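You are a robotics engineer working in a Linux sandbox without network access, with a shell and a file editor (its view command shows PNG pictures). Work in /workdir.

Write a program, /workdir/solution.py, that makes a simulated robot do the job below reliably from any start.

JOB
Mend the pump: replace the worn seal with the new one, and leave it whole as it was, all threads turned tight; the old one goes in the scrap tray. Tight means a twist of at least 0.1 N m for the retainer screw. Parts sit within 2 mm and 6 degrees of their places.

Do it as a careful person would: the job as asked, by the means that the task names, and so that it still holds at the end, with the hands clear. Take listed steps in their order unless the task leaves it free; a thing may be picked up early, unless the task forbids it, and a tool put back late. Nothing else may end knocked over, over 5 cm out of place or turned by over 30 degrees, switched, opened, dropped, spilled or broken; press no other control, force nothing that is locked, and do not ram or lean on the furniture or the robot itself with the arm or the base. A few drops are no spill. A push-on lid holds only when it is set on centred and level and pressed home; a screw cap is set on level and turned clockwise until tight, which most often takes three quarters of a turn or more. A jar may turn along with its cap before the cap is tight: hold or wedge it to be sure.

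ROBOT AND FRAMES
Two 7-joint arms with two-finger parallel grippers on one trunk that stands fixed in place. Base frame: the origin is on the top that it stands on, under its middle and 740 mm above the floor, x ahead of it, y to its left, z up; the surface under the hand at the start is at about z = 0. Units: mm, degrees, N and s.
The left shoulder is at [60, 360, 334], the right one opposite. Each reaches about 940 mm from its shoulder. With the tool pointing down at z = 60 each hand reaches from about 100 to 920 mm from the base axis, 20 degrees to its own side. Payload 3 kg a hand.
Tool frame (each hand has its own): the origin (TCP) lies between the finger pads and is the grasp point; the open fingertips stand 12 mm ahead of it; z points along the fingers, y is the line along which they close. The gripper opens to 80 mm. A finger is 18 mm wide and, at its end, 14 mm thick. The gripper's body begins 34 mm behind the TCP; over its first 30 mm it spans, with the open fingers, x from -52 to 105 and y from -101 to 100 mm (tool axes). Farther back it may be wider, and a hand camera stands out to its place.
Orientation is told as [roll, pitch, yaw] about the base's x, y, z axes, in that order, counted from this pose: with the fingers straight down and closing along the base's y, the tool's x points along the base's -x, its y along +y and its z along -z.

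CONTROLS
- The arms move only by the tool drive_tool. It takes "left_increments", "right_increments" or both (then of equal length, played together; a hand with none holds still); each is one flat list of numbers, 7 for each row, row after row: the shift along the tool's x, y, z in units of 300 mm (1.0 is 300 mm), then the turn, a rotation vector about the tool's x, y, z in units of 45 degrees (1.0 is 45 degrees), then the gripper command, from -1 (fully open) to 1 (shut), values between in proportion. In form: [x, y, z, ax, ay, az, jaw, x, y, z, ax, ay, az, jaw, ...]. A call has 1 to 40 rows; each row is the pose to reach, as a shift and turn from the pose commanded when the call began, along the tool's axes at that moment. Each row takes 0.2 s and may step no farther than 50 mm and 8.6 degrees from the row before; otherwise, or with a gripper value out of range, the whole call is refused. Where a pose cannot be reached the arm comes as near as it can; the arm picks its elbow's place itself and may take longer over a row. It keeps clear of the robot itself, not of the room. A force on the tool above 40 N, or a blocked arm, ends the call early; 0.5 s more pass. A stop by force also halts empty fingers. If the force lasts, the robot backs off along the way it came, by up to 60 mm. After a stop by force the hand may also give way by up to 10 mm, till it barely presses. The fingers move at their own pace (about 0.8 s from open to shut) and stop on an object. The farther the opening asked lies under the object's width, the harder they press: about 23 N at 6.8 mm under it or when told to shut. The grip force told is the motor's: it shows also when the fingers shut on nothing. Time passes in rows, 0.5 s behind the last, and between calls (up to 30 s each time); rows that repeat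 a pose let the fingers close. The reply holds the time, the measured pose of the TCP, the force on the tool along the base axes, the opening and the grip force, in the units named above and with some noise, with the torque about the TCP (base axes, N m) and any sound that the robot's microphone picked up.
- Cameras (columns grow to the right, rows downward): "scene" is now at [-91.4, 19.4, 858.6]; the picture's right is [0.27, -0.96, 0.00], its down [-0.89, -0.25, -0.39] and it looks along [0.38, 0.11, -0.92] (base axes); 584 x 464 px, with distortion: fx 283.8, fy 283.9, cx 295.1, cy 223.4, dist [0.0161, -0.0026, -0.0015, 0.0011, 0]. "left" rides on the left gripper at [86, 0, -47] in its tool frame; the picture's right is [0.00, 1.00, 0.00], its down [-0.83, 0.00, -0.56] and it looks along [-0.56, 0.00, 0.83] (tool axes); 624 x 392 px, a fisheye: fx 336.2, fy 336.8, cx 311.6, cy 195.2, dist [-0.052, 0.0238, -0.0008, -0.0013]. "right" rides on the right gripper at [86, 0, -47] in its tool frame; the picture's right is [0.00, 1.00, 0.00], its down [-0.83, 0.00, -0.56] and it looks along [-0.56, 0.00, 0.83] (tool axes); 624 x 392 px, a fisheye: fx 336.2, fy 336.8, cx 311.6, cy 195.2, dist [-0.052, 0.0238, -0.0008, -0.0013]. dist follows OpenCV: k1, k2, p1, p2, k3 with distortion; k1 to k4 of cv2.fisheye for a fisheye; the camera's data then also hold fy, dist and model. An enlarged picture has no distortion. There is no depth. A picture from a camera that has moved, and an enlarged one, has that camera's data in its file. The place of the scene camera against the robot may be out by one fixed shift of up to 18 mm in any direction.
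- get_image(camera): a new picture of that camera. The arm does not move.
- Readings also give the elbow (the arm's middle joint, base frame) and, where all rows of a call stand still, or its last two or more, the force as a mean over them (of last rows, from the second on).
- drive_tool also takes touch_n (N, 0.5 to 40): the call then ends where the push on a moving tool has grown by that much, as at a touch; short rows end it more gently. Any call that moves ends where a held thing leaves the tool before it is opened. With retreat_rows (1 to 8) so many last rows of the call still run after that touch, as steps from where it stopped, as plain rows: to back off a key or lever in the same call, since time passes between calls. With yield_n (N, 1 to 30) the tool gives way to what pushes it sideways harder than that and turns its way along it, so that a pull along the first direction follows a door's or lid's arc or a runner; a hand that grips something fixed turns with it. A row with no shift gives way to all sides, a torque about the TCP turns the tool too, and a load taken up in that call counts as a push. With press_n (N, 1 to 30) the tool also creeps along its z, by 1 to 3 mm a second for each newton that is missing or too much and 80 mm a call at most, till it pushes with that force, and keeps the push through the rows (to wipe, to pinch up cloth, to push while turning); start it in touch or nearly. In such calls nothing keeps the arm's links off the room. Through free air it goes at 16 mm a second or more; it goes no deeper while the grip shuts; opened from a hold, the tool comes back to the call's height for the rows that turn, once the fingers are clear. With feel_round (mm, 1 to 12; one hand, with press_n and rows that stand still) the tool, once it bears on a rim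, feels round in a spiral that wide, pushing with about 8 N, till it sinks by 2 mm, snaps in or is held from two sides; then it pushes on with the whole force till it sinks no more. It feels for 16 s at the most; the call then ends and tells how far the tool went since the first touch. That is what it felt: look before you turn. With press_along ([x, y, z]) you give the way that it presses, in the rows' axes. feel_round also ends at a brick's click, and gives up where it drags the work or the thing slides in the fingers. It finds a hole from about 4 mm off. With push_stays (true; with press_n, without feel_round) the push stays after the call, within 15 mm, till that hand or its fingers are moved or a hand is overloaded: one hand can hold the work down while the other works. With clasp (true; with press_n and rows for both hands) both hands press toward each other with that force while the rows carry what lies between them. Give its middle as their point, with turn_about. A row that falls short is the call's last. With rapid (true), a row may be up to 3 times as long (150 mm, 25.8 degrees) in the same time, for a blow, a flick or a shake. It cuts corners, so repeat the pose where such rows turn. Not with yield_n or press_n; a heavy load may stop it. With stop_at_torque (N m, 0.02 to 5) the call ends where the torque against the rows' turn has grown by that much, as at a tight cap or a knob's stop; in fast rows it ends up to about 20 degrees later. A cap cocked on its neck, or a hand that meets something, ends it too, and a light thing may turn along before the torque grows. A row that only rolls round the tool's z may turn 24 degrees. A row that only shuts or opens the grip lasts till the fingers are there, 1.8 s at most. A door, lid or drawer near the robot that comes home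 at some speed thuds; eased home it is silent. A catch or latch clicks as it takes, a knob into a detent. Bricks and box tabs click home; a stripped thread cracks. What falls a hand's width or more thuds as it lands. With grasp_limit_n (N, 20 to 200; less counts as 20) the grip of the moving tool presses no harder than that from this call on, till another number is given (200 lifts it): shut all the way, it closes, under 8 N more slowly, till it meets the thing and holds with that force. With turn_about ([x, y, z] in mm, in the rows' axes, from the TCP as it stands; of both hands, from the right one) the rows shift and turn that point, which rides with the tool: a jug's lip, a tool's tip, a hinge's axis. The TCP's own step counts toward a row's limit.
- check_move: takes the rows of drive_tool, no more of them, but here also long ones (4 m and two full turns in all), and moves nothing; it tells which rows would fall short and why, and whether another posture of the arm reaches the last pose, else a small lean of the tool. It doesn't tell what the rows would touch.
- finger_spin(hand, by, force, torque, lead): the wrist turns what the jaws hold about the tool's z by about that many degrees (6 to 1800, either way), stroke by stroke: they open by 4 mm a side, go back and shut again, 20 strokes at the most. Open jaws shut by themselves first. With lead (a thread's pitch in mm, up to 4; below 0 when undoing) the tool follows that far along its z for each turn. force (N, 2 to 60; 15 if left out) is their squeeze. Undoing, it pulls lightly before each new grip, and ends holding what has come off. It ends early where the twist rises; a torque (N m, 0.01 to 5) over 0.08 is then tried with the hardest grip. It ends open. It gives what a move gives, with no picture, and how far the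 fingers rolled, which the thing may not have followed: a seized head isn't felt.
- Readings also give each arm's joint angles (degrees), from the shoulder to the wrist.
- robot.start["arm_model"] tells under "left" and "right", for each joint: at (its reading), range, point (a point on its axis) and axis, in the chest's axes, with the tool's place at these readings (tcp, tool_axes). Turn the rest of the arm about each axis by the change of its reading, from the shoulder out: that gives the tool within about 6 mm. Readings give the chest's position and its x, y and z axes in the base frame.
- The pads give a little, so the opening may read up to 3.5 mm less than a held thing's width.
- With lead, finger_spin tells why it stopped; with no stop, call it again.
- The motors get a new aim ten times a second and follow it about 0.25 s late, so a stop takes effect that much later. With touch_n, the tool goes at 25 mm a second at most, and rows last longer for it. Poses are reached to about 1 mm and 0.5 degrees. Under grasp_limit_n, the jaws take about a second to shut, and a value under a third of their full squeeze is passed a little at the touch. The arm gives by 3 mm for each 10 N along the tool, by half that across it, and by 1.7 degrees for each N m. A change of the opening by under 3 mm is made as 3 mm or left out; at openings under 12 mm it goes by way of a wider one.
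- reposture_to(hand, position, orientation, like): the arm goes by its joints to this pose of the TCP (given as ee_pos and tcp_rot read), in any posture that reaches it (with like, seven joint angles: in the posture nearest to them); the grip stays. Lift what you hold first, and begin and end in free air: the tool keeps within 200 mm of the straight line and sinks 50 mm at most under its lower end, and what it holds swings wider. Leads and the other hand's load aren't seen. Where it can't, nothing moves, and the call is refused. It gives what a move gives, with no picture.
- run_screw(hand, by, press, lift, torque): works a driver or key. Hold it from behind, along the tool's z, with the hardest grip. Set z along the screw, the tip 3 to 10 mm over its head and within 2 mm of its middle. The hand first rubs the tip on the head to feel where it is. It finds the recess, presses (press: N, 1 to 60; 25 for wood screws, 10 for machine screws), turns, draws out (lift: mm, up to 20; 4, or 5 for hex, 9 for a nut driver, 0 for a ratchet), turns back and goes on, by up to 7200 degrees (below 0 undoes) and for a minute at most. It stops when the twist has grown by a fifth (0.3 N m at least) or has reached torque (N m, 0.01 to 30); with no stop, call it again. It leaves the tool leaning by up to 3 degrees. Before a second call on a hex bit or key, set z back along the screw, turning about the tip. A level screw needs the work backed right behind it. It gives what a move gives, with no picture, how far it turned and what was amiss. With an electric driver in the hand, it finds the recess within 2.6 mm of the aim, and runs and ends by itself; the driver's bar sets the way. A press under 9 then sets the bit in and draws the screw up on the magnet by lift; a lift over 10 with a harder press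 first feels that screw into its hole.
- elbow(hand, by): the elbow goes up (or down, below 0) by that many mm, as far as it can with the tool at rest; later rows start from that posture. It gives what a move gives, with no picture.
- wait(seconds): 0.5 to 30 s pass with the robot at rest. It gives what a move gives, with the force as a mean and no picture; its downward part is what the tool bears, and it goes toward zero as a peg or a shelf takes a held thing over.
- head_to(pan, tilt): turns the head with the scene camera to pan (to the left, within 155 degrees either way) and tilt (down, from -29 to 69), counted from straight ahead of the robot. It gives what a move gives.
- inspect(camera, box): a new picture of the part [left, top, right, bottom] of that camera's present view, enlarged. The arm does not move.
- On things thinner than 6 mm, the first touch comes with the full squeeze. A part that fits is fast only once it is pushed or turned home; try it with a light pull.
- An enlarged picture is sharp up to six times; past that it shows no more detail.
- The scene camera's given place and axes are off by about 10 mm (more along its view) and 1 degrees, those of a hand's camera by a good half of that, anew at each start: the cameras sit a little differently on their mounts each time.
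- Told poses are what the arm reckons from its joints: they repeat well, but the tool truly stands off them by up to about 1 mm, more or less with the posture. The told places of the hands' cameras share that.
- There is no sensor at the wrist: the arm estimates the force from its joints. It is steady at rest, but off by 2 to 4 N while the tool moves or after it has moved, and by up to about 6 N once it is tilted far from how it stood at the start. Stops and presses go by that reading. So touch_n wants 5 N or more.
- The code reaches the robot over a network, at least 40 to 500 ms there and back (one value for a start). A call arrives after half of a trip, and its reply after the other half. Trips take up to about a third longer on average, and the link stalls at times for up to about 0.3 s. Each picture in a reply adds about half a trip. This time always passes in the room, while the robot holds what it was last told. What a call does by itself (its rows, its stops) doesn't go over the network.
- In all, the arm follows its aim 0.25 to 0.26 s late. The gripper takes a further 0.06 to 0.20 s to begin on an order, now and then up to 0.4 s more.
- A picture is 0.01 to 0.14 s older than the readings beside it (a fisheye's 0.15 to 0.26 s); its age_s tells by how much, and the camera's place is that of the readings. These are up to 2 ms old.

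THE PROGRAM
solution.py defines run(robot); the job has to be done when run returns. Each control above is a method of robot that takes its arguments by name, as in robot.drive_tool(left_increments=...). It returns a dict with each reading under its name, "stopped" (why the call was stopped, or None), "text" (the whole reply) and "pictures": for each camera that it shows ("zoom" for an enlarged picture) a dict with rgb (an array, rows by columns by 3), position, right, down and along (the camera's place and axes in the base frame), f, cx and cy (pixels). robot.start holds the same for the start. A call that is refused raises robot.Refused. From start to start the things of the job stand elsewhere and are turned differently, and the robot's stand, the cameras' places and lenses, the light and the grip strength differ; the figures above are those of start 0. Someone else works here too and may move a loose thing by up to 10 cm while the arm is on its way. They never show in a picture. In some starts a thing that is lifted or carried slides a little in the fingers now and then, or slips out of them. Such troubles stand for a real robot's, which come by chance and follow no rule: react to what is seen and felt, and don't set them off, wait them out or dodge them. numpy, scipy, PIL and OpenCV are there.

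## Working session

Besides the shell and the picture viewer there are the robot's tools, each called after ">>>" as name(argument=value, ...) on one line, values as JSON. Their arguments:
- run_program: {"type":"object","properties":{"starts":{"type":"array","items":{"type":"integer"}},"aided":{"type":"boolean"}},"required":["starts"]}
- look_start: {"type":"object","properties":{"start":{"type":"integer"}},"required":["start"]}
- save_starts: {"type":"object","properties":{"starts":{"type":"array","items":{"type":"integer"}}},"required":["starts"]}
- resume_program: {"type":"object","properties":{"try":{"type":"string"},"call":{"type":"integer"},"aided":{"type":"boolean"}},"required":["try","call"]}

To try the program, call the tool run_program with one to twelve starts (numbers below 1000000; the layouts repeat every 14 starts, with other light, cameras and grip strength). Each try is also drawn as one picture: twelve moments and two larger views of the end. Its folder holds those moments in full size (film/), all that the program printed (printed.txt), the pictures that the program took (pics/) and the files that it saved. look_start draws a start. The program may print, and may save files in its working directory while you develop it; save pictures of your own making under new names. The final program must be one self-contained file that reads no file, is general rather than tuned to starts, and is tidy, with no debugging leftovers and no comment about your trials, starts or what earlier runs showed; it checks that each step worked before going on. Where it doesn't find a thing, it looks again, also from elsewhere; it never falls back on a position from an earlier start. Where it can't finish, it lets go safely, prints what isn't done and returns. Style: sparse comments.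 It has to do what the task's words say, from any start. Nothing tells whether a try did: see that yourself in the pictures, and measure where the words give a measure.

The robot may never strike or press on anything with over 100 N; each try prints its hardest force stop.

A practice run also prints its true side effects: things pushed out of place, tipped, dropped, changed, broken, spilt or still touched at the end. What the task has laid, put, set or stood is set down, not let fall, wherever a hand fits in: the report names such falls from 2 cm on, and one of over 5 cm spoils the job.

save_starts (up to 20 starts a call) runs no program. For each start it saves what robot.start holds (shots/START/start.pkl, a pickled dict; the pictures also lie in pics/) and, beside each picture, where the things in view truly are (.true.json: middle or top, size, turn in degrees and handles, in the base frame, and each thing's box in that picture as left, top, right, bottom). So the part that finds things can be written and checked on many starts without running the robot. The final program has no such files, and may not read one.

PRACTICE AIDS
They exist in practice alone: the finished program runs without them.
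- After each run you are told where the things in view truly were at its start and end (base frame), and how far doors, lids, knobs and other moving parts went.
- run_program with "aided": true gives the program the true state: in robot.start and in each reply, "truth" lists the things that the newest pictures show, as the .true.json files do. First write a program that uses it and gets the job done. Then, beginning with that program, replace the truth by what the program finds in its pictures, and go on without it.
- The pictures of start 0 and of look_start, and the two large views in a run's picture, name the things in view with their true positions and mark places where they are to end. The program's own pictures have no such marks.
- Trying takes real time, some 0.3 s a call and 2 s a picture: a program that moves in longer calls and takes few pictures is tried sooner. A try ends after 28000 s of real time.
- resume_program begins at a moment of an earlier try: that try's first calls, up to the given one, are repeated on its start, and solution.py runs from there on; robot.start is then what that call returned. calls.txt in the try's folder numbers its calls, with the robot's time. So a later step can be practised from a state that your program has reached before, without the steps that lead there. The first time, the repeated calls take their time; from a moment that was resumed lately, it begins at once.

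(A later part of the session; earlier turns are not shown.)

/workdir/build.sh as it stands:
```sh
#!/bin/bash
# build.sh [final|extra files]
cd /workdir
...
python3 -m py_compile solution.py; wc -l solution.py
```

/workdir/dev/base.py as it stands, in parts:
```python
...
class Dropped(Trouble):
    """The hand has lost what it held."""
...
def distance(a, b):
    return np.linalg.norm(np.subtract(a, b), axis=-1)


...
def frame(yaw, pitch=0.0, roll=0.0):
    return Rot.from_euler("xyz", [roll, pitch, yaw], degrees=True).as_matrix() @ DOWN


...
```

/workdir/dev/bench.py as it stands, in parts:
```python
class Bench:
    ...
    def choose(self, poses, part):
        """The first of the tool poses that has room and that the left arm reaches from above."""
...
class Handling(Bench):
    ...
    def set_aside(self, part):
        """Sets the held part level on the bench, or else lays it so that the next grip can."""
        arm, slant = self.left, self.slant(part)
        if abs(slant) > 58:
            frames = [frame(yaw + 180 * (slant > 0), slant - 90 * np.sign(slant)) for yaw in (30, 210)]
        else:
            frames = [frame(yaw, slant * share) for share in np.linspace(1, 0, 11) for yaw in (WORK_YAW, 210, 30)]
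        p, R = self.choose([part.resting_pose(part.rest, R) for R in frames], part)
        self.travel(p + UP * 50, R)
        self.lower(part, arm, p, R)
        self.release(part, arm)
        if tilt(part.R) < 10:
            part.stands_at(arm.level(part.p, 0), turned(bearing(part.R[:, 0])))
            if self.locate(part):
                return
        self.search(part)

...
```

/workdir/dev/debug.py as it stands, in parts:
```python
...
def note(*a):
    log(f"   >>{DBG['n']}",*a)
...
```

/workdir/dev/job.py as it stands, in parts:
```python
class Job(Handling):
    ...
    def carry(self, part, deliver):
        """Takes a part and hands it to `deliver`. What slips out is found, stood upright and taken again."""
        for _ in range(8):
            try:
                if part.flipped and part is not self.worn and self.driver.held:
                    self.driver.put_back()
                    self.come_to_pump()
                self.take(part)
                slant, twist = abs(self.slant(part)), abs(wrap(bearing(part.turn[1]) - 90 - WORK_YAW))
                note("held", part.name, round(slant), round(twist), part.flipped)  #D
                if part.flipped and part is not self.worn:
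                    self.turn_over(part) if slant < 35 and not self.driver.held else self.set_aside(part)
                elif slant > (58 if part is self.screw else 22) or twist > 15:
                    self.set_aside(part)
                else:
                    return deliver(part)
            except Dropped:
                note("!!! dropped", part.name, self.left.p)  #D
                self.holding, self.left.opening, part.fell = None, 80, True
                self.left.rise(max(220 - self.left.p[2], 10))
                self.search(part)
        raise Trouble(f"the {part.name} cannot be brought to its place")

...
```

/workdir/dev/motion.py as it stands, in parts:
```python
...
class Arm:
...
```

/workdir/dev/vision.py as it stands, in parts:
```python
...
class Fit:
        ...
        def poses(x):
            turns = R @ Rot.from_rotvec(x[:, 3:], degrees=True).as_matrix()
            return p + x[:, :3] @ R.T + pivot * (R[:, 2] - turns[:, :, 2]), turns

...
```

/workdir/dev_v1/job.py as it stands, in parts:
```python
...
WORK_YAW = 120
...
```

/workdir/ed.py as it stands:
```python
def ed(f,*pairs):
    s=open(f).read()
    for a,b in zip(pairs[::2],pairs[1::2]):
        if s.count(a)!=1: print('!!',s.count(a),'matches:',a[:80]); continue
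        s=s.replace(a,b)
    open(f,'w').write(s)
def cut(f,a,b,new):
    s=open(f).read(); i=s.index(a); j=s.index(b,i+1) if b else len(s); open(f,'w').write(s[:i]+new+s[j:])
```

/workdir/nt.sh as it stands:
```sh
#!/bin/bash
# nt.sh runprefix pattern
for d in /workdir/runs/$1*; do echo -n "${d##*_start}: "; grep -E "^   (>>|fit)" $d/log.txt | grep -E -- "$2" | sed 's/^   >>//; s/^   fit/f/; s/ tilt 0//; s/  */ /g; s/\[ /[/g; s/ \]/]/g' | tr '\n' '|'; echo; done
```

```bash
cd /workdir && python3 - <<'E'
from ed import *
cut('dev/bench.py','        arm, slant = self.left, self.slant(part)','        p, R = self.choose([part.resting_pose','''        arm, slant, yaws = self.left, self.slant(part), (WORK_YAW, 210, 30)
        if abs(slant) > 58 or part is self.screw:
            slant, yaws = slant - 90 * np.sign(slant), (210, 30) if slant > 0 else (30, 210)
        frames = [frame(yaw, slant * share) for share in np.linspace(1, 0, 11) for yaw in yaws]
''')
ed('dev/job.py','abs(self.slant(part)), abs','self.slant(part), abs','if slant < 35 and','if abs(slant) < 35 and','elif slant > (58 if part is self.screw else 22) or twist > 15:','elif not (-52 if part is self.screw else -22) < slant < 12 or twist > 15:')
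E
cat > dev/drops.py <<'E'


# practice harness: opens the fingers during carries
H=dict(job=None,plan=None,rng=None)
PARTS=("cylinder","retainer","worn seal","new seal"); CHANCE=1.0; EDGE=0.7
_carry=Job.carry
def carry(self,part,deliver):
    H["job"]=self
    if H["rng"] is None: H["rng"]=np.random.default_rng(int(abs(self.link.robot.start["pictures"]["scene"]["position"][0]*1000)))
    r=H["rng"]; H["plan"]=None
    if part.name in PARTS and r.random()<CHANCE:
        H["plan"]=["edge",r.uniform(2,60)] if r.random()<EDGE else ["path",r.uniform(20,1100 if part is self.worn else 280)]
    return _carry(self,part,deliver)
Job.carry=carry
_play=Arm.play
def play(self,poses,**options):
    plan=H["plan"]
    if plan and self.side=="left" and H["job"].holding and not options:
        p,R=self.p,self.R; C=H["job"].pump
        for k,(p1,R1) in enumerate(poses):
            d=distance(p,p1); r0,r1=distance(p[:2],C[:2]),distance(p1[:2],C[:2]); s=None
            if plan[0]=="edge" and (r0-plan[1])*(r1-plan[1])<0 and d>5: s=(plan[1]-r0)/(r1-r0)
            if plan[0]=="path":
                plan[1]-=d
                if plan[1]<0 and d>5: s=1
            if s is not None:
                H["plan"]=None; at=p+(p1-p)*s; v=(p1-p)/d*H["rng"].uniform(2,12)
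                _play(self,poses[:k]+[(at-v*0.7,R1)]); self.opening=80
                note("!!! INJECT",plan[0],(at-C).round())
                _play(self,[(at+v*j,R1) for j in (0.3,1.3,2.3)])
                raise Dropped("injected")
            p=p1
    return _play(self,poses,**options)
Arm.play=play
E
./build.sh dev/drops.py
```

```text
1487 solution.py
```

>>> run_program(starts=[0,1,2,3], aided=true)

```text
start 0: the program ran to its end; ended at 265 s after 106 calls; force stops 0; side effects: none; picture: runs/023_start0/film.png
truly, at the start (base frame, mm): new seal middle [250.0, -260.0, 20.0], turned -90.0 degrees; finned cylinder middle [190.0, -40.0, 134.0], turned -90.0 degrees; cup seal leaflet middle [483.0, 404.0, 133.0], turned -93.0 degrees; electric cross screwdriver middle [211.0, 390.0, 159.0], turned -90.0 degrees
truly, at the end (base frame, mm): new seal middle [250.0, -260.0, 20.0], turned -90.0 degrees; seal retainer middle [190.0, -40.0, 139.0], turned -90.0 degrees; finned cylinder middle [312.0, -109.0, 29.0], turned 93.0 degrees; retainer screw middle [190.0, -40.0, 137.0], turned -90.0 degrees; worn seal middle [190.0, -40.0, 134.0], turned -90.0 degrees; scrap tray top [250.0, 600.0, 4.0], turned -180.0 degrees; electric cross screwdriver middle [211.0, 390.0, 159.0], turned -90.0 degrees; cup seal leaflet middle [483.0, 404.0, 133.0], turned -93.0 degrees
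truly, parts that move: way bar (green end pushed in: it drives in; red: o slides from -5 (shut) to 5 (open) mm: -5 at the start, -5 to -5 on the way, -5 at the end; electric cross screwdriver shaft turns from 0 (shut) to 360 (open) degrees: -0 at the start, -0 to -0 on the way, -0 at the end
Stopped: the cylinder is out of reach. Not done: take off the cylinder, undo the screw, take off the retainer, scrap the worn seal, fit the new seal, refit the retainer, tighten the screw, put the driver back, refit the cylinder.

start 1: the program ran to its end; ended at 569 s after 265 calls; force stops 0; side effects: none; picture: runs/023_start1/film.png
truly, at the start (base frame, mm): new seal middle [250.0, -260.0, 20.0], turned -90.0 degrees; finned cylinder middle [190.0, -40.0, 134.0], turned -90.0 degrees; scrap tray top [250.0, 600.0, 4.0], turned -180.0 degrees; cup seal leaflet middle [497.0, 444.0, 133.0], turned -79.0 degrees; electric cross screwdriver middle [211.0, 390.0, 159.0], turned -90.0 degrees
truly, at the end (base frame, mm): new seal middle [250.0, -260.0, 20.0], turned -90.0 degrees; seal retainer middle [264.0, -56.0, 13.0], turned -94.0 degrees; finned cylinder middle [430.0, -170.0, 24.0], turned -90.0 degrees; retainer screw middle [283.0, -46.0, 4.0], turned -81.0 degrees; worn seal middle [191.0, -40.0, 134.0], turned -90.0 degrees; scrap tray top [250.0, 600.0, 4.0], turned -180.0 degrees; returned twin pump middle [181.0, 20.0, 120.0], turned -90.0 degrees; electric cross screwdriver shaft middle [376.0, 100.0, 21.0], turned to 6478.7 degrees (shut 0.0, open 360.0); electric cross screwdriver middle [398.0, 202.0, 21.0], turned -118.0 degrees; way bar (green end pushed in: it drives in; red: o middle [392.0, 151.0, 21.0], slid to -5.0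 (shut -5.0, open 5.0); cross screwdriver middle [132.0, -203.0, 15.0], turned -65.0 degrees
truly, parts that move: way bar (green end pushed in: it drives in; red: o slides from -5 (shut) to 5 (open) mm: -5 at the start, -5 to -5 on the way, -5 at the end; electric cross screwdriver shaft turns from 0 (shut) to 360 (open) degrees: -0 at the start, -0 to 6478.7 on the way, 6478.7 at the end
Stopped: the left arm falls short. Not done: take off the retainer, scrap the worn seal, fit the new seal, refit the retainer, tighten the screw, put the driver back, refit the cylinder.

start 2: the program ran to its end; ended at 238 s after 99 calls; force stops 0; side effects: none; picture: runs/023_start2/film.png
truly, at the start (base frame, mm): new seal middle [250.0, -310.0, 20.0], turned -90.0 degrees; finned cylinder middle [190.0, -90.0, 134.0], turned -90.0 degrees; scrap tray top [250.0, 550.0, 4.0], turned -180.0 degrees; cup seal leaflet middle [473.0, 410.0, 133.0], turned -89.0 degrees; electric cross screwdriver middle [211.0, 340.0, 159.0], turned -90.0 degrees; tool block middle [210.0, 340.0, 35.0], turned -90.0 degrees
truly, at the end (base frame, mm): new seal middle [250.0, -310.0, 20.0], turned -90.0 degrees; seal retainer middle [190.0, -90.0, 139.0], turned -90.0 degrees; finned cylinder middle [246.0, -165.0, 33.0], turned 68.0 degrees; retainer screw middle [190.0, -90.0, 137.0], turned -90.0 degrees; worn seal middle [190.0, -90.0, 134.0], turned -90.0 degrees; scrap tray top [250.0, 550.0, 4.0], turned -180.0 degrees; electric cross screwdriver middle [211.0, 340.0, 159.0], turned -90.0 degrees; cup seal leaflet middle [473.0, 410.0, 133.0], turned -89.0 degrees; way bar (green end pushed in: it drives in; red: o middle [216.0, 340.0, 108.0],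 slid to -5.0 (shut -5.0, open 5.0)
truly, parts that move: way bar (green end pushed in: it drives in; red: o slides from -5 (shut) to 5 (open) mm: -5 at the start, -5 to -5 on the way, -5 at the end; electric cross screwdriver shaft turns from 0 (shut) to 360 (open) degrees: -0 at the start, -0 to -0 on the way, -0 at the end
Stopped: the cylinder is out of reach. Not done: take off the cylinder, undo the screw, take off the retainer, scrap the worn seal, fit the new seal, refit the retainer, tighten the screw, put the driver back, refit the cylinder.

start 3: the program ran to its end; ended at 1260 s after 667 calls; force stops 1, the hardest at 44 N; side effects: rs pump was pushed out of place; picture: runs/023_start3/film.png
truly, at the start (base frame, mm): new seal middle [250.0, -260.0, 20.0], turned -90.0 degrees; finned cylinder middle [190.0, -40.0, 134.0], turned -90.0 degrees; scrap tray top [250.0, 600.0, 4.0], turned -180.0 degrees; cup seal leaflet middle [492.0, 430.0, 133.0], turned -96.0 degrees; electric cross screwdriver middle [211.0, 390.0, 159.0], turned -90.0 degrees; way bar (green end pushed in: it drives in; red: o middle [216.0, 390.0, 108.0], slid to -5.0 (shut -5.0, open 5.0)
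truly, at the end (base frame, mm): new seal middle [179.0, 101.0, 142.0], turned 134.0 degrees; seal retainer middle [180.0, 101.0, 147.0], turned -98.0 degrees; finned cylinder middle [431.0, -170.0, 24.0], turned 90.0 degrees; retainer screw middle [375.0, 0.0, 4.0], turned 110.0 degrees; worn seal middle [256.0, 600.0, 8.0], turned 19.0 degrees; scrap tray top [250.0, 600.0, 4.0], turned 180.0 degrees; electric cross screwdriver middle [212.0, 388.0, 159.0], turned -90.0 degrees
truly, parts that move: way bar (green end pushed in: it drives in; red: o slides from -5 (shut) to 5 (open) mm: -5 at the start, -5 to -5 on the way, -5 at the end; electric cross screwdriver shaft turns from 0 (shut) to 360 (open) degrees: -0 at the start, -0 to 4689.8 on the way, 4689.8 at the end
Stopped: the retainer is not to be found. Not done: refit the retainer, tighten the screw, put the driver back, refit the cylinder.
```

```bash
cd /workdir && ./nt.sh 023 '!!!|held|down' | sed 's/!!! //g; s/[0-9]* search [a-z ]*|//g' | cut -c1-2600; grep -n -B4 -A2 "left the tool" runs/023_start1/log.txt | cut -c1-250; grep -h -A12 Traceback runs/023_start1/log.txt | grep File | sed 's/.*line//' | tr '\n' ' '
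```

```text
0: 43 held cylinder 0 0 False|45 INJECT edge [21. -11. 200.]|46 dropped cylinder [215.8 -53.1 200.6]|102 found cylinder [187.6 24. 103.2] 113 0.45 116 ([312.0, -109.0, 29.0], 90)|
1: 43 held cylinder 0 0 False|45 INJECT edge [32. -18. 200.]|46 dropped cylinder [236.8 -65.1 200.5]|57 found cylinder [295. -119.6 25.6] 180 0.62 276 ([295.0, -121.0, 24.0], 180)|65 held cylinder 0 60 True|67 dropped cylinder [380.5 -26.1 361.7]|79 found cylinder [370. -45.2 25.6] 179 0.6 282 ([370.0, -47.0, 24.0], 180)|92 held cylinder -1 60 True|93 dropped cylinder [368.3 -46.1 218.4]|105 found cylinder [370. -45.3 25.5] 180 0.62 305 ([371.0, -47.0, 24.0], 180)|116 held cylinder 0 60 True|127 hand-over True [-0.4 -0.6 -0.9] [5. -0.6 -1.4] ([450.0, -3.0, 350.0], 92) [449.8 -1.8 351.4]|137 down cylinder -1.6 [0. 0. 35.]|154 found cylinder [428.8 -168.4 25.7] 0 0.72 403 ([430.0, -169.0, 24.0], 0)|166 held cylinder 1 0 False|174 down cylinder 0.7 [0. 1. 120.]|231 held retainer 0 0 False|233 INJECT edge [57. -7. 200.]|234 dropped retainer [262.4 -48.6 199.9]|247 found retainer [263.2 -54.1 14.3] 148 0.96 161 ([264.0, -56.0, 13.0], 147)|256 dropped retainer [98.7 350.3 627.9]|
2: 43 held cylinder 0 0 False|45 INJECT edge [13. -7. 200.]|46 dropped cylinder [213.5 -102.5 200.5]|57 found cylinder [246.2 -165. 34.7] 111 0.44 115 ([246.0, -165.0, 33.0], 113)|95 found cylinder [187.2 -32. 102.8] 76 0.53 222 ([246.0, -165.0, 33.0], 113)|
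3: 43 held cylinder 0 0 False|45 INJECT edge [17. -8. 200.]|46 dropped cylinder [223.9 -58. 199.4]|62 found cylinder [184.7 -112.5 30.6] 163 0.45 103 ([186.0, -112.0, 30.0], 163)|74 held cylinder -4 69 True|86 hand-over True [-0.1 -0.3 -0.4] [-0.9 -2.3 2.2] ([451.0, -4.0, 353.0], 97) [449.9 -5.8 352.9]|96 down cylinder 2.1 [0. 0. 35.]|113 found cylinder [430. -173. 25.] 0 0.64 292 ([430.0, -171.0, 24.0], 0)|121 held cylinder 0 0 False|127 down cylinder 0.4 [0. 0. 120.]|183 held retainer 0 0 False|185 INJECT edge [51. -6. 200.]|186 dropped retainer [245. -48.6 200.1]|197 found retainer [288.3 -48.4 8.4] 178 0.91 145 ([289.0, -47.0, 8.0], 180)|215 driver down [-0.2 -0. -63.7] [-0.3 0.2 -1.1]|234 held retainer -4 0 True|245 hand-over True [-0.5 -0.5 -0.4] [-1.2 -3.2 3.4] ([453.0, -13.0, 351.0], 96) [451.5 -14.9 351.3]|256 down retainer 2.9 [0. 0. 35.]|273 found retainer [339.8 -62. 8.] 0 1.05 139 ([341.0, -60.0, 8.0], 0)|283 held retainer 1 0 False|287 down retainer 0.2 [0. 1. 120.]|297 held worn seal 0 0 False|298 INJECT edge [14. -4. 201.]|299 dropped worn seal [207.4 -46.9 205.3]|310 found worn seal [363.3 -82.3 11.5] 160 0.91 100 ([364.0, -81.0, 11.0], 159)|320 held worn seal 1 0 True|330 down worn seal 0.8 [-2. 2. -0.]|353 held new seal 0 0 False|358 INJECT edge [39. -11. 209.]|359 dropped new seal [210.2 -47.4 203.6]|372 found new seal [269.5 -77. 10.9] 162 0.86 96 ([270.0, -76.0, 10.0], 162)|385 held new seal -2 0 True|396 hand-over True [-0.4 -0.5 0.5] [-3.5 -2.8 5.5] ([451.0, -11.0, 351.0], 94) [449.3 -10.3 349.7]|406 down new seal 1.8 [0. 0. 35.]|423 found new seal [443.9 -41.4 5.5] 4 0.76 134 ([444.0, -40.0, 4.0], 0)|433 held new seal 0 0 False|450 held retainer 0 0 False|451 INJECT edge [7. -1. 200.]|452 dropped retainer [185.1 -41.4 200.]|562 found retainer [195.6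 -42. 144.3] 10 0.75 80 ([180.0, 101.0, 147.0], 9)|
89-      T: finned cylinde ([295.0, -121.0, 101.0], -73.0, 180)
90-   >>65 held cylinder 0 60 True
91-66 drive l 117.9 [295.3, -119.7, 300.3] [0.4, 0.0, -163.4] F [-0.6, 0.8, -1.2] Tz -0.13 g 56.8 27.5 q [53, 0, 11, 124, 0, 56, -100]   
92-      T: finned cylinde ([295.0, -120.0, 295.0], -73.0, 180)
93:67 drive l 120.0 [380.5, -26.1, 361.7] [0.1, -0.2, -114.7] F [0.1, 0.2, -0.1] Tz 0.0 g 1.2 0.0 q [45, -9, 5, 125, 1, 64, -65]  stopped in row 8 (left hand): the held thing left the tool; the commanded pose is now the measured one ['heard: thud']
94-      T: finned cylinde ([370.0, -47.0, 24.0], -32.0, 180)
95-   >>67 !!! dropped cylinder [380.5 -26.1 361.7]
--
125-      T: finned cylinde ([370.0, -46.0, 34.0], -32.0, 180)
126-92 drive l 178.7 [368.8, -46.3, 105.6] [-0.2, -0.9, 58.1] F [-0.1, -0.2, -0.8] Tz -0.09 g 56.8 28.6 q [66, 17, -13, 135, 6, 28, 107]   
127-      T: finned cylinde ([370.0, -46.0, 101.0], -32.0, 180)
128-   >>92 held cylinder -1 60 True
129:93 drive l 180.0 [368.3, -46.1, 218.4] [-0.4, -0.9, 58.0] F [-0.6, 1.9, 0.2] Tz -0.17 g 0.3 0.1 q [67, 3, -14, 134, 0, 44, 111]  stopped in row 4 (left hand): the held thing left the tool; the commanded pose is now the measured one 
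130-      T: finned cylinde ([371.0, -47.0, 24.0], -31.0, 180)
131-   >>93 !!! dropped cylinder [368.3 -46.1 218.4]
--
379-   fit253 BIT 2 [318.9 -80.  206.5] [-0.6  0.5 -0. ] tilt 0 yaw -90.0 score 0.76
380-   >>253 tip [  1.8   0.6 192.3] [  1.3   1.2 192.3] 0.76 20.3 [  2.3   1.1 191.8]
381-254 drive l 542.6 [98.5, 350.3, 628.2] [-35.1, 30.0, -69.5] F [0.0, 0.1, 0.2] Tz -0.03 g 79.8 0.0 q [29, -51, -7, 115, 8, 159, -27]   
382-255 repos l 543.8 [98.7, 350.2, 627.8] [-35.2, 30.0, -69.5] F [0.1, 2.3, -0.3] Tz 0.07 g 79.8 0.2 q [15, -50, 0, 115, 0, 160, -45]   
383:256 drive r 546.6 [269.8, 60.8, 450.4] [-0.2, 0.0, 150.0] F [-0.8, -3.6, -0.5] Tz 0.07 g 31.9 0.1 q [59, -17, 4, 119, 1, 77, -87]  stopped in row 11 (right hand): the held thing left the tool; the commanded pose is now the measured one ['heard: t
384-      T: electric cross ([262.0, 76.0, 152.0], -115.0, 6)
385-   >>256 !!! dropped retainer [ 98.7 350.3 627.9]
--
407-  File "solution.py", line 1486, in play
408-    return _play(self,poses,**options)
409-  File "solution.py", line 491, in play
410-    raise Dropped(stopped)
411:<run_path>.Dropped: stopped in row 11 (right hand): the held thing left the tool; the commanded pose is now the measured one
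412-
413-During handling of the above exception, another exception occurred:
 1215, in carry  820, in put_back  662, in go_to_block  583, in swing  1392, in run  1340, in remove_retainer  1466, in carry  1230, in carry  1027, in search 
```

```bash
cd /workdir; ls; ls runs | tail -20; wc -l dev/*.py; cat build.sh; cat dev/base.py
```

```text
__pycache__
build.sh
dev
dev_v1
ed.py
last.sh
lg.py
mont.py
nt.sh
off.py
pics
pm.py
runs
shots
slides.py
solution.py
start0
t1.py
t2.py
tags.py
020_start14
020_start2
020_start3
020_start39
020_start40
020_start5
020_start7
020_start77
020_start8
021_start0
021_start1
021_start3
021_start4
021_start5
021_start6
022_start0
023_start0
023_start1
023_start2
023_start3
    93 dev/base.py
   357 dev/bench.py
    54 dev/debug.py
   204 dev/driver.py
    34 dev/drops.py
    25 dev/e1.py
    18 dev/e2.py
    31 dev/e3.py
    20 dev/e4.py
    16 dev/e5.py
    43 dev/e6.py
     9 dev/e7.py
    54 dev/exp1.py
    23 dev/exp2.py
    31 dev/h.py
   197 dev/job.py
    98 dev/lib0.py
   194 dev/motion.py
   178 dev/motion_old.py
    57 dev/parts.py
    75 dev/shapes.py
   153 dev/t1.py
   154 dev/t2.py
   222 dev/vision.py
   162 dev/x.py
  2502 total
#!/bin/bash
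# build.sh [final|extra files]
cd /workdir
if [ "$1" = final ]; then cat dev/base.py dev/vision.py dev/shapes.py dev/motion.py dev/parts.py dev/driver.py dev/bench.py dev/job.py | grep -v '#D$' > solution.py
else cat dev/base.py dev/vision.py dev/shapes.py dev/motion.py dev/parts.py dev/driver.py dev/bench.py dev/job.py dev/debug.py "$@" > solution.py; fi
python3 -m py_compile solution.py; wc -l solution.py
from contextlib import suppress
from functools import cache, cached_property
from itertools import product

import cv2
import numpy as np
from scipy.optimize import least_squares
from scipy.spatial.transform import Rotation as Rot

UP = np.array([0.0, 0.0, 1.0])
DOWN = np.diag([-1.0, 1.0, -1.0])
FLIP = np.diag([1.0, -1.0, -1.0])


class Trouble(Exception):
    """A step did not work and cannot be put right."""


class Dropped(Trouble):
    """The hand has lost what it held."""


def vec(*a):
    return np.array(a, float)


def distance(a, b):
    return np.linalg.norm(np.subtract(a, b), axis=-1)


def at_height(p, z):
    return vec(p[0], p[1], z)


def heading(deg):
    return vec(np.cos(np.radians(deg)), np.sin(np.radians(deg)), 0)


def bearing(v):
    return float(np.degrees(np.arctan2(v[1], v[0])))


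def wrap(deg, period=360):
    return (deg + period / 2) % period - period / 2


def frame(yaw, pitch=0.0, roll=0.0):
    return Rot.from_euler("xyz", [roll, pitch, yaw], degrees=True).as_matrix() @ DOWN


def turned(yaw):
    return frame(yaw) @ DOWN


def leaning(towards, lean, yaw):
    """The tool pointing down, with its wrist leant towards a bearing."""
    return Rot.from_rotvec(heading(towards + 90) * lean, degrees=True).as_matrix() @ frame(yaw)


def tilt(R):
    return float(np.degrees(np.arccos(np.clip(R[2, 2], -1, 1))))


def angle_between(R, S):
    return float(np.degrees(np.arccos(np.clip((np.sum(R * S) - 1) / 2, -1, 1))))


def angles(R):
    return Rot.from_matrix(R @ DOWN).as_euler("xyz", degrees=True)


# Heights over the bench.
CYLINDER_SEAT, SEAL_SEAT, RETAINER_SEAT = 110, 130, 131.7
SCREW_ENTERED, SCREW_TIGHT, SCREW_LOOSE = 138, 150, 156
STAND_TOP, TRAY_FLOOR, TRAY_RIM, BLOCK_TOP, DRIVER_TOP = 16, 4, 34, 70, 226
# The pump about its piston, as x and y ranges and a height.
PUMP_BOXES = [(-59, 55, -48, 170, 12), (-42, 42, -32, 152, 98), (-46, 46, -28, 28, 110),
              (-64, -30, 36, 84, 112), (-50, 50, 88, 155, 227)]

# Joint angles.
PARK = [15, -50, 0, 115, 0, 160, -45]
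MIDWAY = [30, -20, 0, 120, 0, 80, -100]
WAITING = [25, -25, 0, 125, 0, 80, 0]
ELBOW_OUT = [28, 50, 72, 83, -49, 81, -78]

WORK_YAW = 120
CAMERA = vec(86, 0, -47)
AWAY = vec(480, -420, 400), frame(35)
HAND_OVER = vec(450, 0, 350), frame(-90, -88)
OVERVIEWS = [(vec(20, -30, 330), frame(120, 30)), (vec(90, -60, 350), frame(180, 25))]
# Yaw, pitch, and how far the tool stands aside and back from what it looks at.
RIGHT_SIGHTINGS = [(30, 0, 0, 150), (90, 0, 50, 70), (120, 20, 0, 60), (180, 0, 0, 70), (180, -15, -40, 140)]
LEFT_SIGHTINGS = [(-90, 0, 0, 150), (180, -15, -40, 140), (180, 0, 0, 70), (120, 20, 0, 60), (100, 0, 50, 70)]
```

```bash
cd /workdir; cat dev/vision.py dev/shapes.py
```

```text
class View:
    """A picture and its camera; `fix` corrects the camera's place and axes."""

    def __init__(self, picture, fix=np.zeros(6)):
        self.picture, self.fix = picture, fix
        self.rgb = picture["rgb"].astype(np.float32) / 255 if "rgb" in picture else None
        axes = Rot.from_matrix([picture["right"], picture["down"], picture["along"]]).as_matrix()
        self.eye = picture["position"] + fix[:3] @ axes
        self.axes = Rot.from_rotvec(fix[3:], degrees=True).as_matrix() @ axes
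        self.f = vec(picture["f"], picture.get("fy", picture["f"]))
        self.middle = vec(picture["cx"], picture["cy"])

    def project(self, points):
        c = (np.asarray(points, float) - self.eye) @ self.axes.T
        xy = c[..., :2] / np.maximum(c[..., 2:], 1e-3)
        if "dist" in self.picture:
            k, r = self.picture["dist"], np.linalg.norm(xy, axis=-1, keepdims=True) + 1e-9
            t = np.arctan(r) if self.picture.get("model") == "fisheye" else np.minimum(r, 2)
            xy = xy * t / r * (1 + k[0] * t**2 + k[1] * t**4)
        return xy * self.f + self.middle

    def scale(self, point):
        """Pixels to the millimetre."""
        return self.f[0] / np.linalg.norm(point - self.eye)

    def sees(self, points):
        uv = self.project(points)
        return np.all((uv > 2) & (uv < vec(*self.rgb.shape[1::-1]) - 3), axis=-1)

    def blurred(self, sigma):
        return cv2.GaussianBlur(self.rgb, (0, 0), max(sigma, 0.6))

    @cached_property
    def field(self):
        return edge_field(self.blurred(1.2))

    def edges(self, sigma):
        """The edge field, widened so that a clear edge counts about 1."""
        sigma = max(sigma, 1.2)
        return cv2.GaussianBlur(self.field, (0, 0), sigma) * np.float32(2.5 * sigma)

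    def colours(self, points, sigma=1.0):
        return sample(self.blurred(sigma), self.project(points), cv2.BORDER_CONSTANT)

    def plan(self, centre, half, step, R=np.eye(3)):
        """The picture laid out on a plane: its colours and their places."""
        s = np.arange(-half, half + step / 2, step)
        grid = centre + s[:, None, None] * R[:, 0] + s[None, :, None] * R[:, 1]
        return self.colours(grid, 0.5 * step * self.scale(centre)), grid


def sample(image, uv, border=cv2.BORDER_REPLICATE):
    flat = uv.reshape(-1, uv.shape[-2], 2).astype(np.float32)
    return cv2.remap(image, flat, None, cv2.INTER_LINEAR, borderMode=border).reshape(*uv.shape[:-1], -1)


def tinted(rgb, hue, spread, saturation, value=0.06):
    h, s, v = cv2.split(cv2.cvtColor(rgb.reshape(-1, 1, 3), cv2.COLOR_RGB2HSV))
    return ((np.abs(wrap(h - hue)) < spread) & (s > saturation) & (v > value)).reshape(rgb.shape[:-1])


class Blob:
    """The convex patch that a piece of a mask covers on a plan."""

    def __init__(self, outline, grid):
        hull = cv2.convexHull(outline)
        inside = cv2.fillConvexPoly(np.zeros(grid.shape[:2], np.uint8), hull, 1) > 0
        self.points = grid[inside]
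        self.centre = self.points.mean(0)
        self.along = np.linalg.eigh(np.cov(self.points.T))[1][:, -1]
        _, size, turn = cv2.minAreaRect(hull)
        self.width, self.length = (np.sort(size) + 1) * np.linalg.norm(grid[1, 0] - grid[0, 0])
        self.turn = wrap(-turn, 90)


def blobs(mask, grid, close=1):
    mask = cv2.morphologyEx(mask.astype(np.uint8), cv2.MORPH_OPEN, np.ones((3, 3)))
    mask = cv2.morphologyEx(mask, cv2.MORPH_CLOSE, cv2.getStructuringElement(cv2.MORPH_ELLIPSE, (close, close)))
    outlines = cv2.findContours(mask, cv2.RETR_EXTERNAL, cv2.CHAIN_APPROX_SIMPLE)[0]
    return [Blob(outline, grid) for outline in outlines if cv2.contourArea(outline) > 20]


class Shape:
    """A turned part: its rims (radius, height), solid rings, smooth sides (radius, foot, top) and further lines."""

    def __init__(self, rims=(), rings=(), sides=(), lines=()):
        self.lines = [circle(r, z) for r, z in rims] + list(lines)
        self.rims, self.rings, self.sides = rims, np.reshape(rings, (-1, 4)), sides
        self.points = np.vstack(self.lines)
        self.height, self.radius = self.points[:, 2].max(), distance(self.points[:, :2], 0).max()

    def visible(self, eye):
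        """The points of its edges that show from there, and their directions."""
        lines = self.lines + [stroke(side * r + UP * foot, side * r + UP * top) for r, foot, top in self.sides
                              for side in (heading(bearing(eye) + 90), heading(bearing(eye) - 90))]
        points, tangents = np.vstack(lines), np.vstack([np.gradient(line, axis=0) for line in lines])
        ray = (eye - points) / distance(eye, points)[:, None]
        on_ray = points + np.geomspace(0.8, 70, 40)[:, None, None] * ray
        r, z = np.hypot(on_ray[..., :1], on_ray[..., 1:2]), on_ray[..., 2:]
        inner, outer, foot, top = self.rings.T
        shown = ~np.any((r >= inner) & (r < outer - 0.2) & (z > foot) & (z < top - 0.2), axis=(0, 2))
        return points[shown], tangents[shown]

    def edges(self, view, p, R):
        """The points that a view shows, with the doubled directions of their edges in it."""
        points, tangents = self.visible(R.T @ (view.eye - p))
        way = view.project(p + (points + 0.1 * tangents) @ R.T) - view.project(p + points @ R.T)
        doubled, shown = 2 * np.arctan2(way[:, 0], -way[:, 1]), view.sees(p + points @ R.T)
        return points[shown], np.c_[np.cos(doubled), np.sin(doubled)][shown]


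def stroke(a, b, spacing=2.0):
    return np.linspace(vec(*a), vec(*b), 2 + int(distance(a, b) / spacing))


def circle(radius, z, centre=(0, 0), arc=(0, 360)):
    a = np.radians(np.arange(*arc, 360 / int(14 + 1.6 * radius)))
    return np.c_[centre[0] + radius * np.cos(a), centre[1] + radius * np.sin(a), np.full(len(a), z)]


def edge_field(rgb):
    """Thin edges, each as its strength times its doubled direction."""
    image = np.sqrt(rgb + 0.01)
    gx, gy = cv2.Sobel(image, cv2.CV_32F, 1, 0), cv2.Sobel(image, cv2.CV_32F, 0, 1)
    power = (gx**2 + gy**2).mean(-1) + 1e-12
    floor = 1.5 * np.median(np.sqrt(power)) + 0.008
    thin = cv2.Canny((gx * 4000).astype(np.int16), (gy * 4000).astype(np.int16),
                     2500 * floor, 4500 * floor, L2gradient=True) > 0
    field = np.dstack([(gx**2 - gy**2).mean(-1), 2 * (gx * gy).mean(-1)])
    return (field * (thin / (power + floor**2))[..., None]).astype(np.float32)


def peaks(values, grid, least):
    highest = (values == cv2.dilate(values, np.ones((15, 15)))) & (values > least)
    return grid[highest][np.argsort(-values[highest])]


def sweep(view, shape, centre, half, count=4):
    """The likeliest places of a round shape that stands on the plane through centre."""
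    total = 0
    for radius, z in shape.rims[:2]:
        step = np.clip(shape.rims[0][0] / 12, 0.6, 1.5)
        rgb, grid = view.plan(centre + UP * z, half, step)
        field = edge_field(cv2.GaussianBlur(rgb, (0, 0), 0.7))
        s = np.arange(-int(radius / step) - 4, int(radius / step) + 5)
        around = s[None] + 1j * s[:, None]
        ring = np.exp(2j * np.angle(around) - (abs(around) - radius / step) ** 2 / 2.5) * step / (2 * np.pi * radius)
        total = total + cv2.filter2D(field[..., 0], -1, ring.real) + cv2.filter2D(field[..., 1], -1, ring.imag)
    return peaks(total, grid, 0.3)[:count] - UP * z


def changes(before, now, centre, radius, ignored):
    """The places on the plane through centre where two pictures from one stance differ most."""
    old, new = np.sqrt(before.blurred(1)), np.sqrt(now.blurred(1))
    new, near = new * np.median(old / (new + 1e-3), axis=(0, 1)), np.ones((5, 5))
    change = np.clip(np.maximum(new - cv2.dilate(old, near), cv2.erode(old, near) - new).max(-1), 0, 0.2)
    for p, size in ignored:
        cv2.circle(change, np.clip(now.project(p), -999, 1999).astype(int).tolist(), int(size * now.scale(p)), 0, -1)
    _, grid = now.plan(centre, 400, 2)
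    change = sample(change, now.project(grid), cv2.BORDER_CONSTANT)[..., 0]
    spots = cv2.GaussianBlur(change, (0, 0), radius / 5) - cv2.GaussianBlur(change, (0, 0), radius)
    return list(peaks(spots, grid, 0.012)[:3])


class Fit:
    """The pose, within `spread` (mm and degrees, axes of R) of a guess, that lays a shape on the views' edges."""

    def __init__(self, views, shape, p, spread, R=np.eye(3), pivot=0.0):
        seen = [(view, *shape.edges(view, p, R)) for view in (views if isinstance(views, list) else [views])]
        self.p, self.R, self.score, self.evidence = p, R, 0.0, -np.inf
        if min(len(points) for _, points, _ in seen) < 12:
            return

        def poses(x):
            turns = R @ Rot.from_rotvec(x[:, 3:], degrees=True).as_matrix()
            return p + x[:, :3] @ R.T + pivot * (R[:, 2] - turns[:, :, 2]), turns

        rng, spread = np.random.default_rng(0), np.r_[spread, np.zeros(6 - len(spread))]
        x = rng.uniform(-1, 1, (2500, 6)) * spread
        x[:400] *= 0.25
        for blur in np.geomspace(np.clip(spread[:3].max() / 12, 0.4, 1.5), 0.15 * len(seen), 11):
            (places, turns), scores = poses(x), 0
            for view, points, wanted in seen:
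                uv = view.project(places[:, None] + points @ turns.transpose(0, 2, 1))
                met = sample(view.edges(blur * view.scale(p)), uv, cv2.BORDER_CONSTANT)
                scores = scores + np.einsum("knc,nc->k", met, wanted) / len(points) / len(seen)
            best = x[np.argsort(-scores)[:30]]
            a, b, c = best[rng.integers(30, size=(3, 300))]
            jitter = rng.normal(size=(300, 6)) * blur * [0.5, 0.5, 0.5, 1.5, 1.5, 1.5]
            x = np.clip(np.vstack([best, a + rng.uniform(0, 0.9, (300, 1)) * (b - c) + jitter]), -spread, spread)
        (self.p,), (self.R,) = poses(best[:1])
        self.score = float(scores.max())
        self.evidence = (self.score - 0.35) * sum(len(points) for _, points, _ in seen)


def find_poses(views, shape, near, half):
    """The best fits of a round shape, lying in any way, with its middle in a box about `near`."""
    grid = near + np.stack(np.meshgrid(*[np.arange(-h, h + 1, 2.0) for h in half]), -1)
    shrink = [1 / view.scale(near) for view in views]
    fields = [cv2.resize(view.edges((0.7 + shape.radius / 40) / k), None, fx=k, fy=k, interpolation=cv2.INTER_AREA)
              for view, k in zip(views, shrink)]
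    places = [(view.project(grid) + 0.5) * k - 0.5 for view, k in zip(views, shrink)]
    guesses, middle, size = [], shape.height / 2, int(np.hypot(shape.radius, shape.height / 2) * 1.2) + 2
    for n in range(240):
        R, total = leaning(137.5 * n, np.degrees(np.arccos(1 - n / 119.5)), 0) @ DOWN, 0
        for view, k, field, uv in zip(views, shrink, fields, places):
            points, wanted = shape.edges(view, near - R[:, 2] * middle, R)
            offsets = view.project(near + (points - UP * middle) @ R.T) - view.project(near)
            stamp = np.zeros((2 * size + 1, 2 * size + 1, 2), np.float32)
            np.add.at(stamp, tuple(np.rint(offsets * k + size).astype(int).T[::-1]), wanted / max(len(points), 12))
            met = sum(cv2.filter2D(field[..., c], -1, stamp[..., c], borderType=cv2.BORDER_CONSTANT) for c in (0, 1))
            total = total + sample(met, uv, cv2.BORDER_CONSTANT)
        guesses.append((total.max(), grid.reshape(-1, 3)[total.argmax()] - R[:, 2] * middle, R))
    fits = []
    while guesses and len(fits) < 8:
        _, p, R = max(guesses, key=lambda guess: guess[0])
        guesses = [guess for guess in guesses if guess[2][:, 2] @ R[:, 2] < 0.93]
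        rough = Fit(views, shape, p, [6, 6, 6, 14, 14], R, middle)
        fits.append(Fit(views, shape, rough.p, [3, 3, 3, 6, 6], rough.R, middle))
    return sorted(fits, key=lambda fit: -fit.evidence)


BLUE, GREEN, RED, ORANGE = (225, 22, 0.42), (132, 20, 0.45), (357, 14, 0.5), (28, 18, 0.3)
REED = [circle(5, 48.4, (0, 10), (0, 180)), circle(5, 48.4, (0, -10), (180, 360)),
        stroke((5, -10, 48.4), (5, 10, 48.4), 0.9), stroke((-5, -10, 48.4), (-5, 10, 48.4), 0.9)]
EAR = [stroke((27, 10, 0), (41, 10, 0)), stroke((27, -10, 0), (41, -10, 0)), stroke((43, -8, 0), (43, 8, 0)),
       circle(3.4, 0, (34, 0))]
EARS = [line * [side, 1, 1] + UP * z for line in EAR for side in (1, -1) for z in (0, 7)]
FINS = [(28.5, z) for z in (14.7, 16.8, 20.7, 22.8, 26.7, 28.8, 32.7, 34.8, 38.7)]
TURNING = ([(26, 47), (25, 48), (26, 42.2), (25.9, 0), (24, 0), (22, 2.2)] + FINS,
           [(0, 28.5, 14.7, 38.7), (0, 26, 14, 47), (0, 25, 14, 48), (22.1, 26, 2.2, 15), (24.1, 26, 0, 3)])
BARREL = Shape(*TURNING)
CYLINDER = Shape(*TURNING, lines=REED + EARS)
PISTON = Shape([(10.1, 4.2), (11, 3.2), (3.8, 4.2), (2.8, 3.2)], [(3.8, 10.4, 0, 4.2), (3, 11, 0, 3.2)])
SEAL = Shape([(20.75, 8.5), (11.25, 2), (19.7, 8.2), (21.35, 1.2), (11.25, 0)],
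             [(19.8, 21.4, 0, 7.5), (19.8, 20.8, 0, 8.4), (11.3, 21.4, 0, 2)])
LIP = Shape(lines=[circle(r, z, arc=(-65, 66)) for r, z in ((20.75, 8.5), (19.7, 8.2), (21.35, 1.2))])
RETAINER = Shape([(19.35, 5.9), (12.6, 15), (19.1, 0.5), (12.1, 0), (11.3, 0.8)],
                 [(12.2, 19.3, 0.6, 5.9), (0, 12.7, 3.5, 15)], [(12.6, 6, 15)])
SCREW = Shape([(5.4, 24.7), (4.4, 26), (5.4, 20.2), (2.7, 0.3)], [(0, 3, 0, 21), (0, 5.4, 20.2, 25)],
              [(2.95, 1, 19), (2.95, 2, 20), (5.4, 20.5, 24.5)])
CORNERS = [(42, 57, 0), (-42, 57, 0), (-42, -57, 0), (42, -57, 0)]
TRAY = Shape(lines=[stroke(CORNERS[k - 1], CORNERS[k], 3.5) for k in range(4)])
HOLE = Shape([(5.5, 0), (3.5, -2.6)])
HEAD = Shape([(5.4, -0.9), (4.4, 0.4)])
BIT = Shape(lines=[stroke((0, 2.85, 9), (0, 2.85, 20), 1.7), stroke((0, -2.85, 9), (0, -2.85, 20), 1.7),
                   circle(2.85, 9, arc=(-70, 71)), circle(2.85, 9, arc=(-60, 61))])


def find_reed(view, near, half=35):
    """The blue valve reed on the cylinder's top."""
    rgb, grid = view.plan(near, half, 0.15)
    blue = cv2.GaussianBlur((rgb[..., 2] - rgb[..., 1]) / (rgb[..., 2] + rgb[..., 1] + 0.02), (0, 0), 1.5)
    found = [blob for level in np.arange(0.02, 0.16, 0.02) for blob in blobs(blue > level, grid, 15)
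             if 25 < blob.length < 35 and 2.5 < blob.length / blob.width < 3.6]
    return found[(len(found) - 1) // 2] if found else None


def find_cross(view, near, half):
    """The white cross on the driver's top: its middle and its turn."""
    rgb, grid = view.plan(near, half, 1.0)
    blue = tinted(rgb, *BLUE)
    ring = cv2.circle(np.zeros((27, 27), np.float32), (13, 13), 12, 1)
    inside = cv2.filter2D(blue.astype(np.float32), -1, ring / ring.sum()) > 0.9
    if not (inside & ~blue).any():
        return None
    middle = grid[inside][rgb[inside, 0].argmax()]
    rgb, grid = view.plan(middle, 12, 0.15)
    points = grid[rgb[..., 0] > (np.median(rgb[..., 0]) + rgb[..., 0].max()) / 2]
    spokes = (points - points.mean(0)) @ [1, 1j, 0]
    return points.mean(0), np.degrees(np.angle((spokes**4).sum())) / 4


def find_tray(view, near, half):
    rgb, grid = view.plan(near, half, 1.0)
    for blob in blobs(tinted(rgb, *RED), grid, 7):
        if 45 < blob.width < 125 and 80 < blob.length < 150:
            return blob
    return None


def bare_bench(view, near):
    """A test for whether the bench's mat, the commonest hue about `near`, shows at given places."""
    hue = np.median(cv2.cvtColor(view.plan(near, 150, 4)[0], cv2.COLOR_RGB2HSV)[..., 0])
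    mat = tinted(view.blurred(0.6), hue, 25, 0.15).astype(np.float32)
    return lambda points: sample(mat, view.project(points), cv2.BORDER_CONSTANT)[..., 0] > 0.5


def free_spot(view, wish, taken):
    _, grid = view.plan(wish, 200, 4)
    room = 4 * cv2.distanceTransform(bare_bench(view, wish)(grid).astype(np.uint8), cv2.DIST_L2, 5)
    for p in taken:
        room = np.minimum(room, distance(grid, p) - 55)
    merit = np.minimum(room, 50) - 0.1 * distance(grid, wish)
    return grid.reshape(-1, 3)[merit.argmax()]
```

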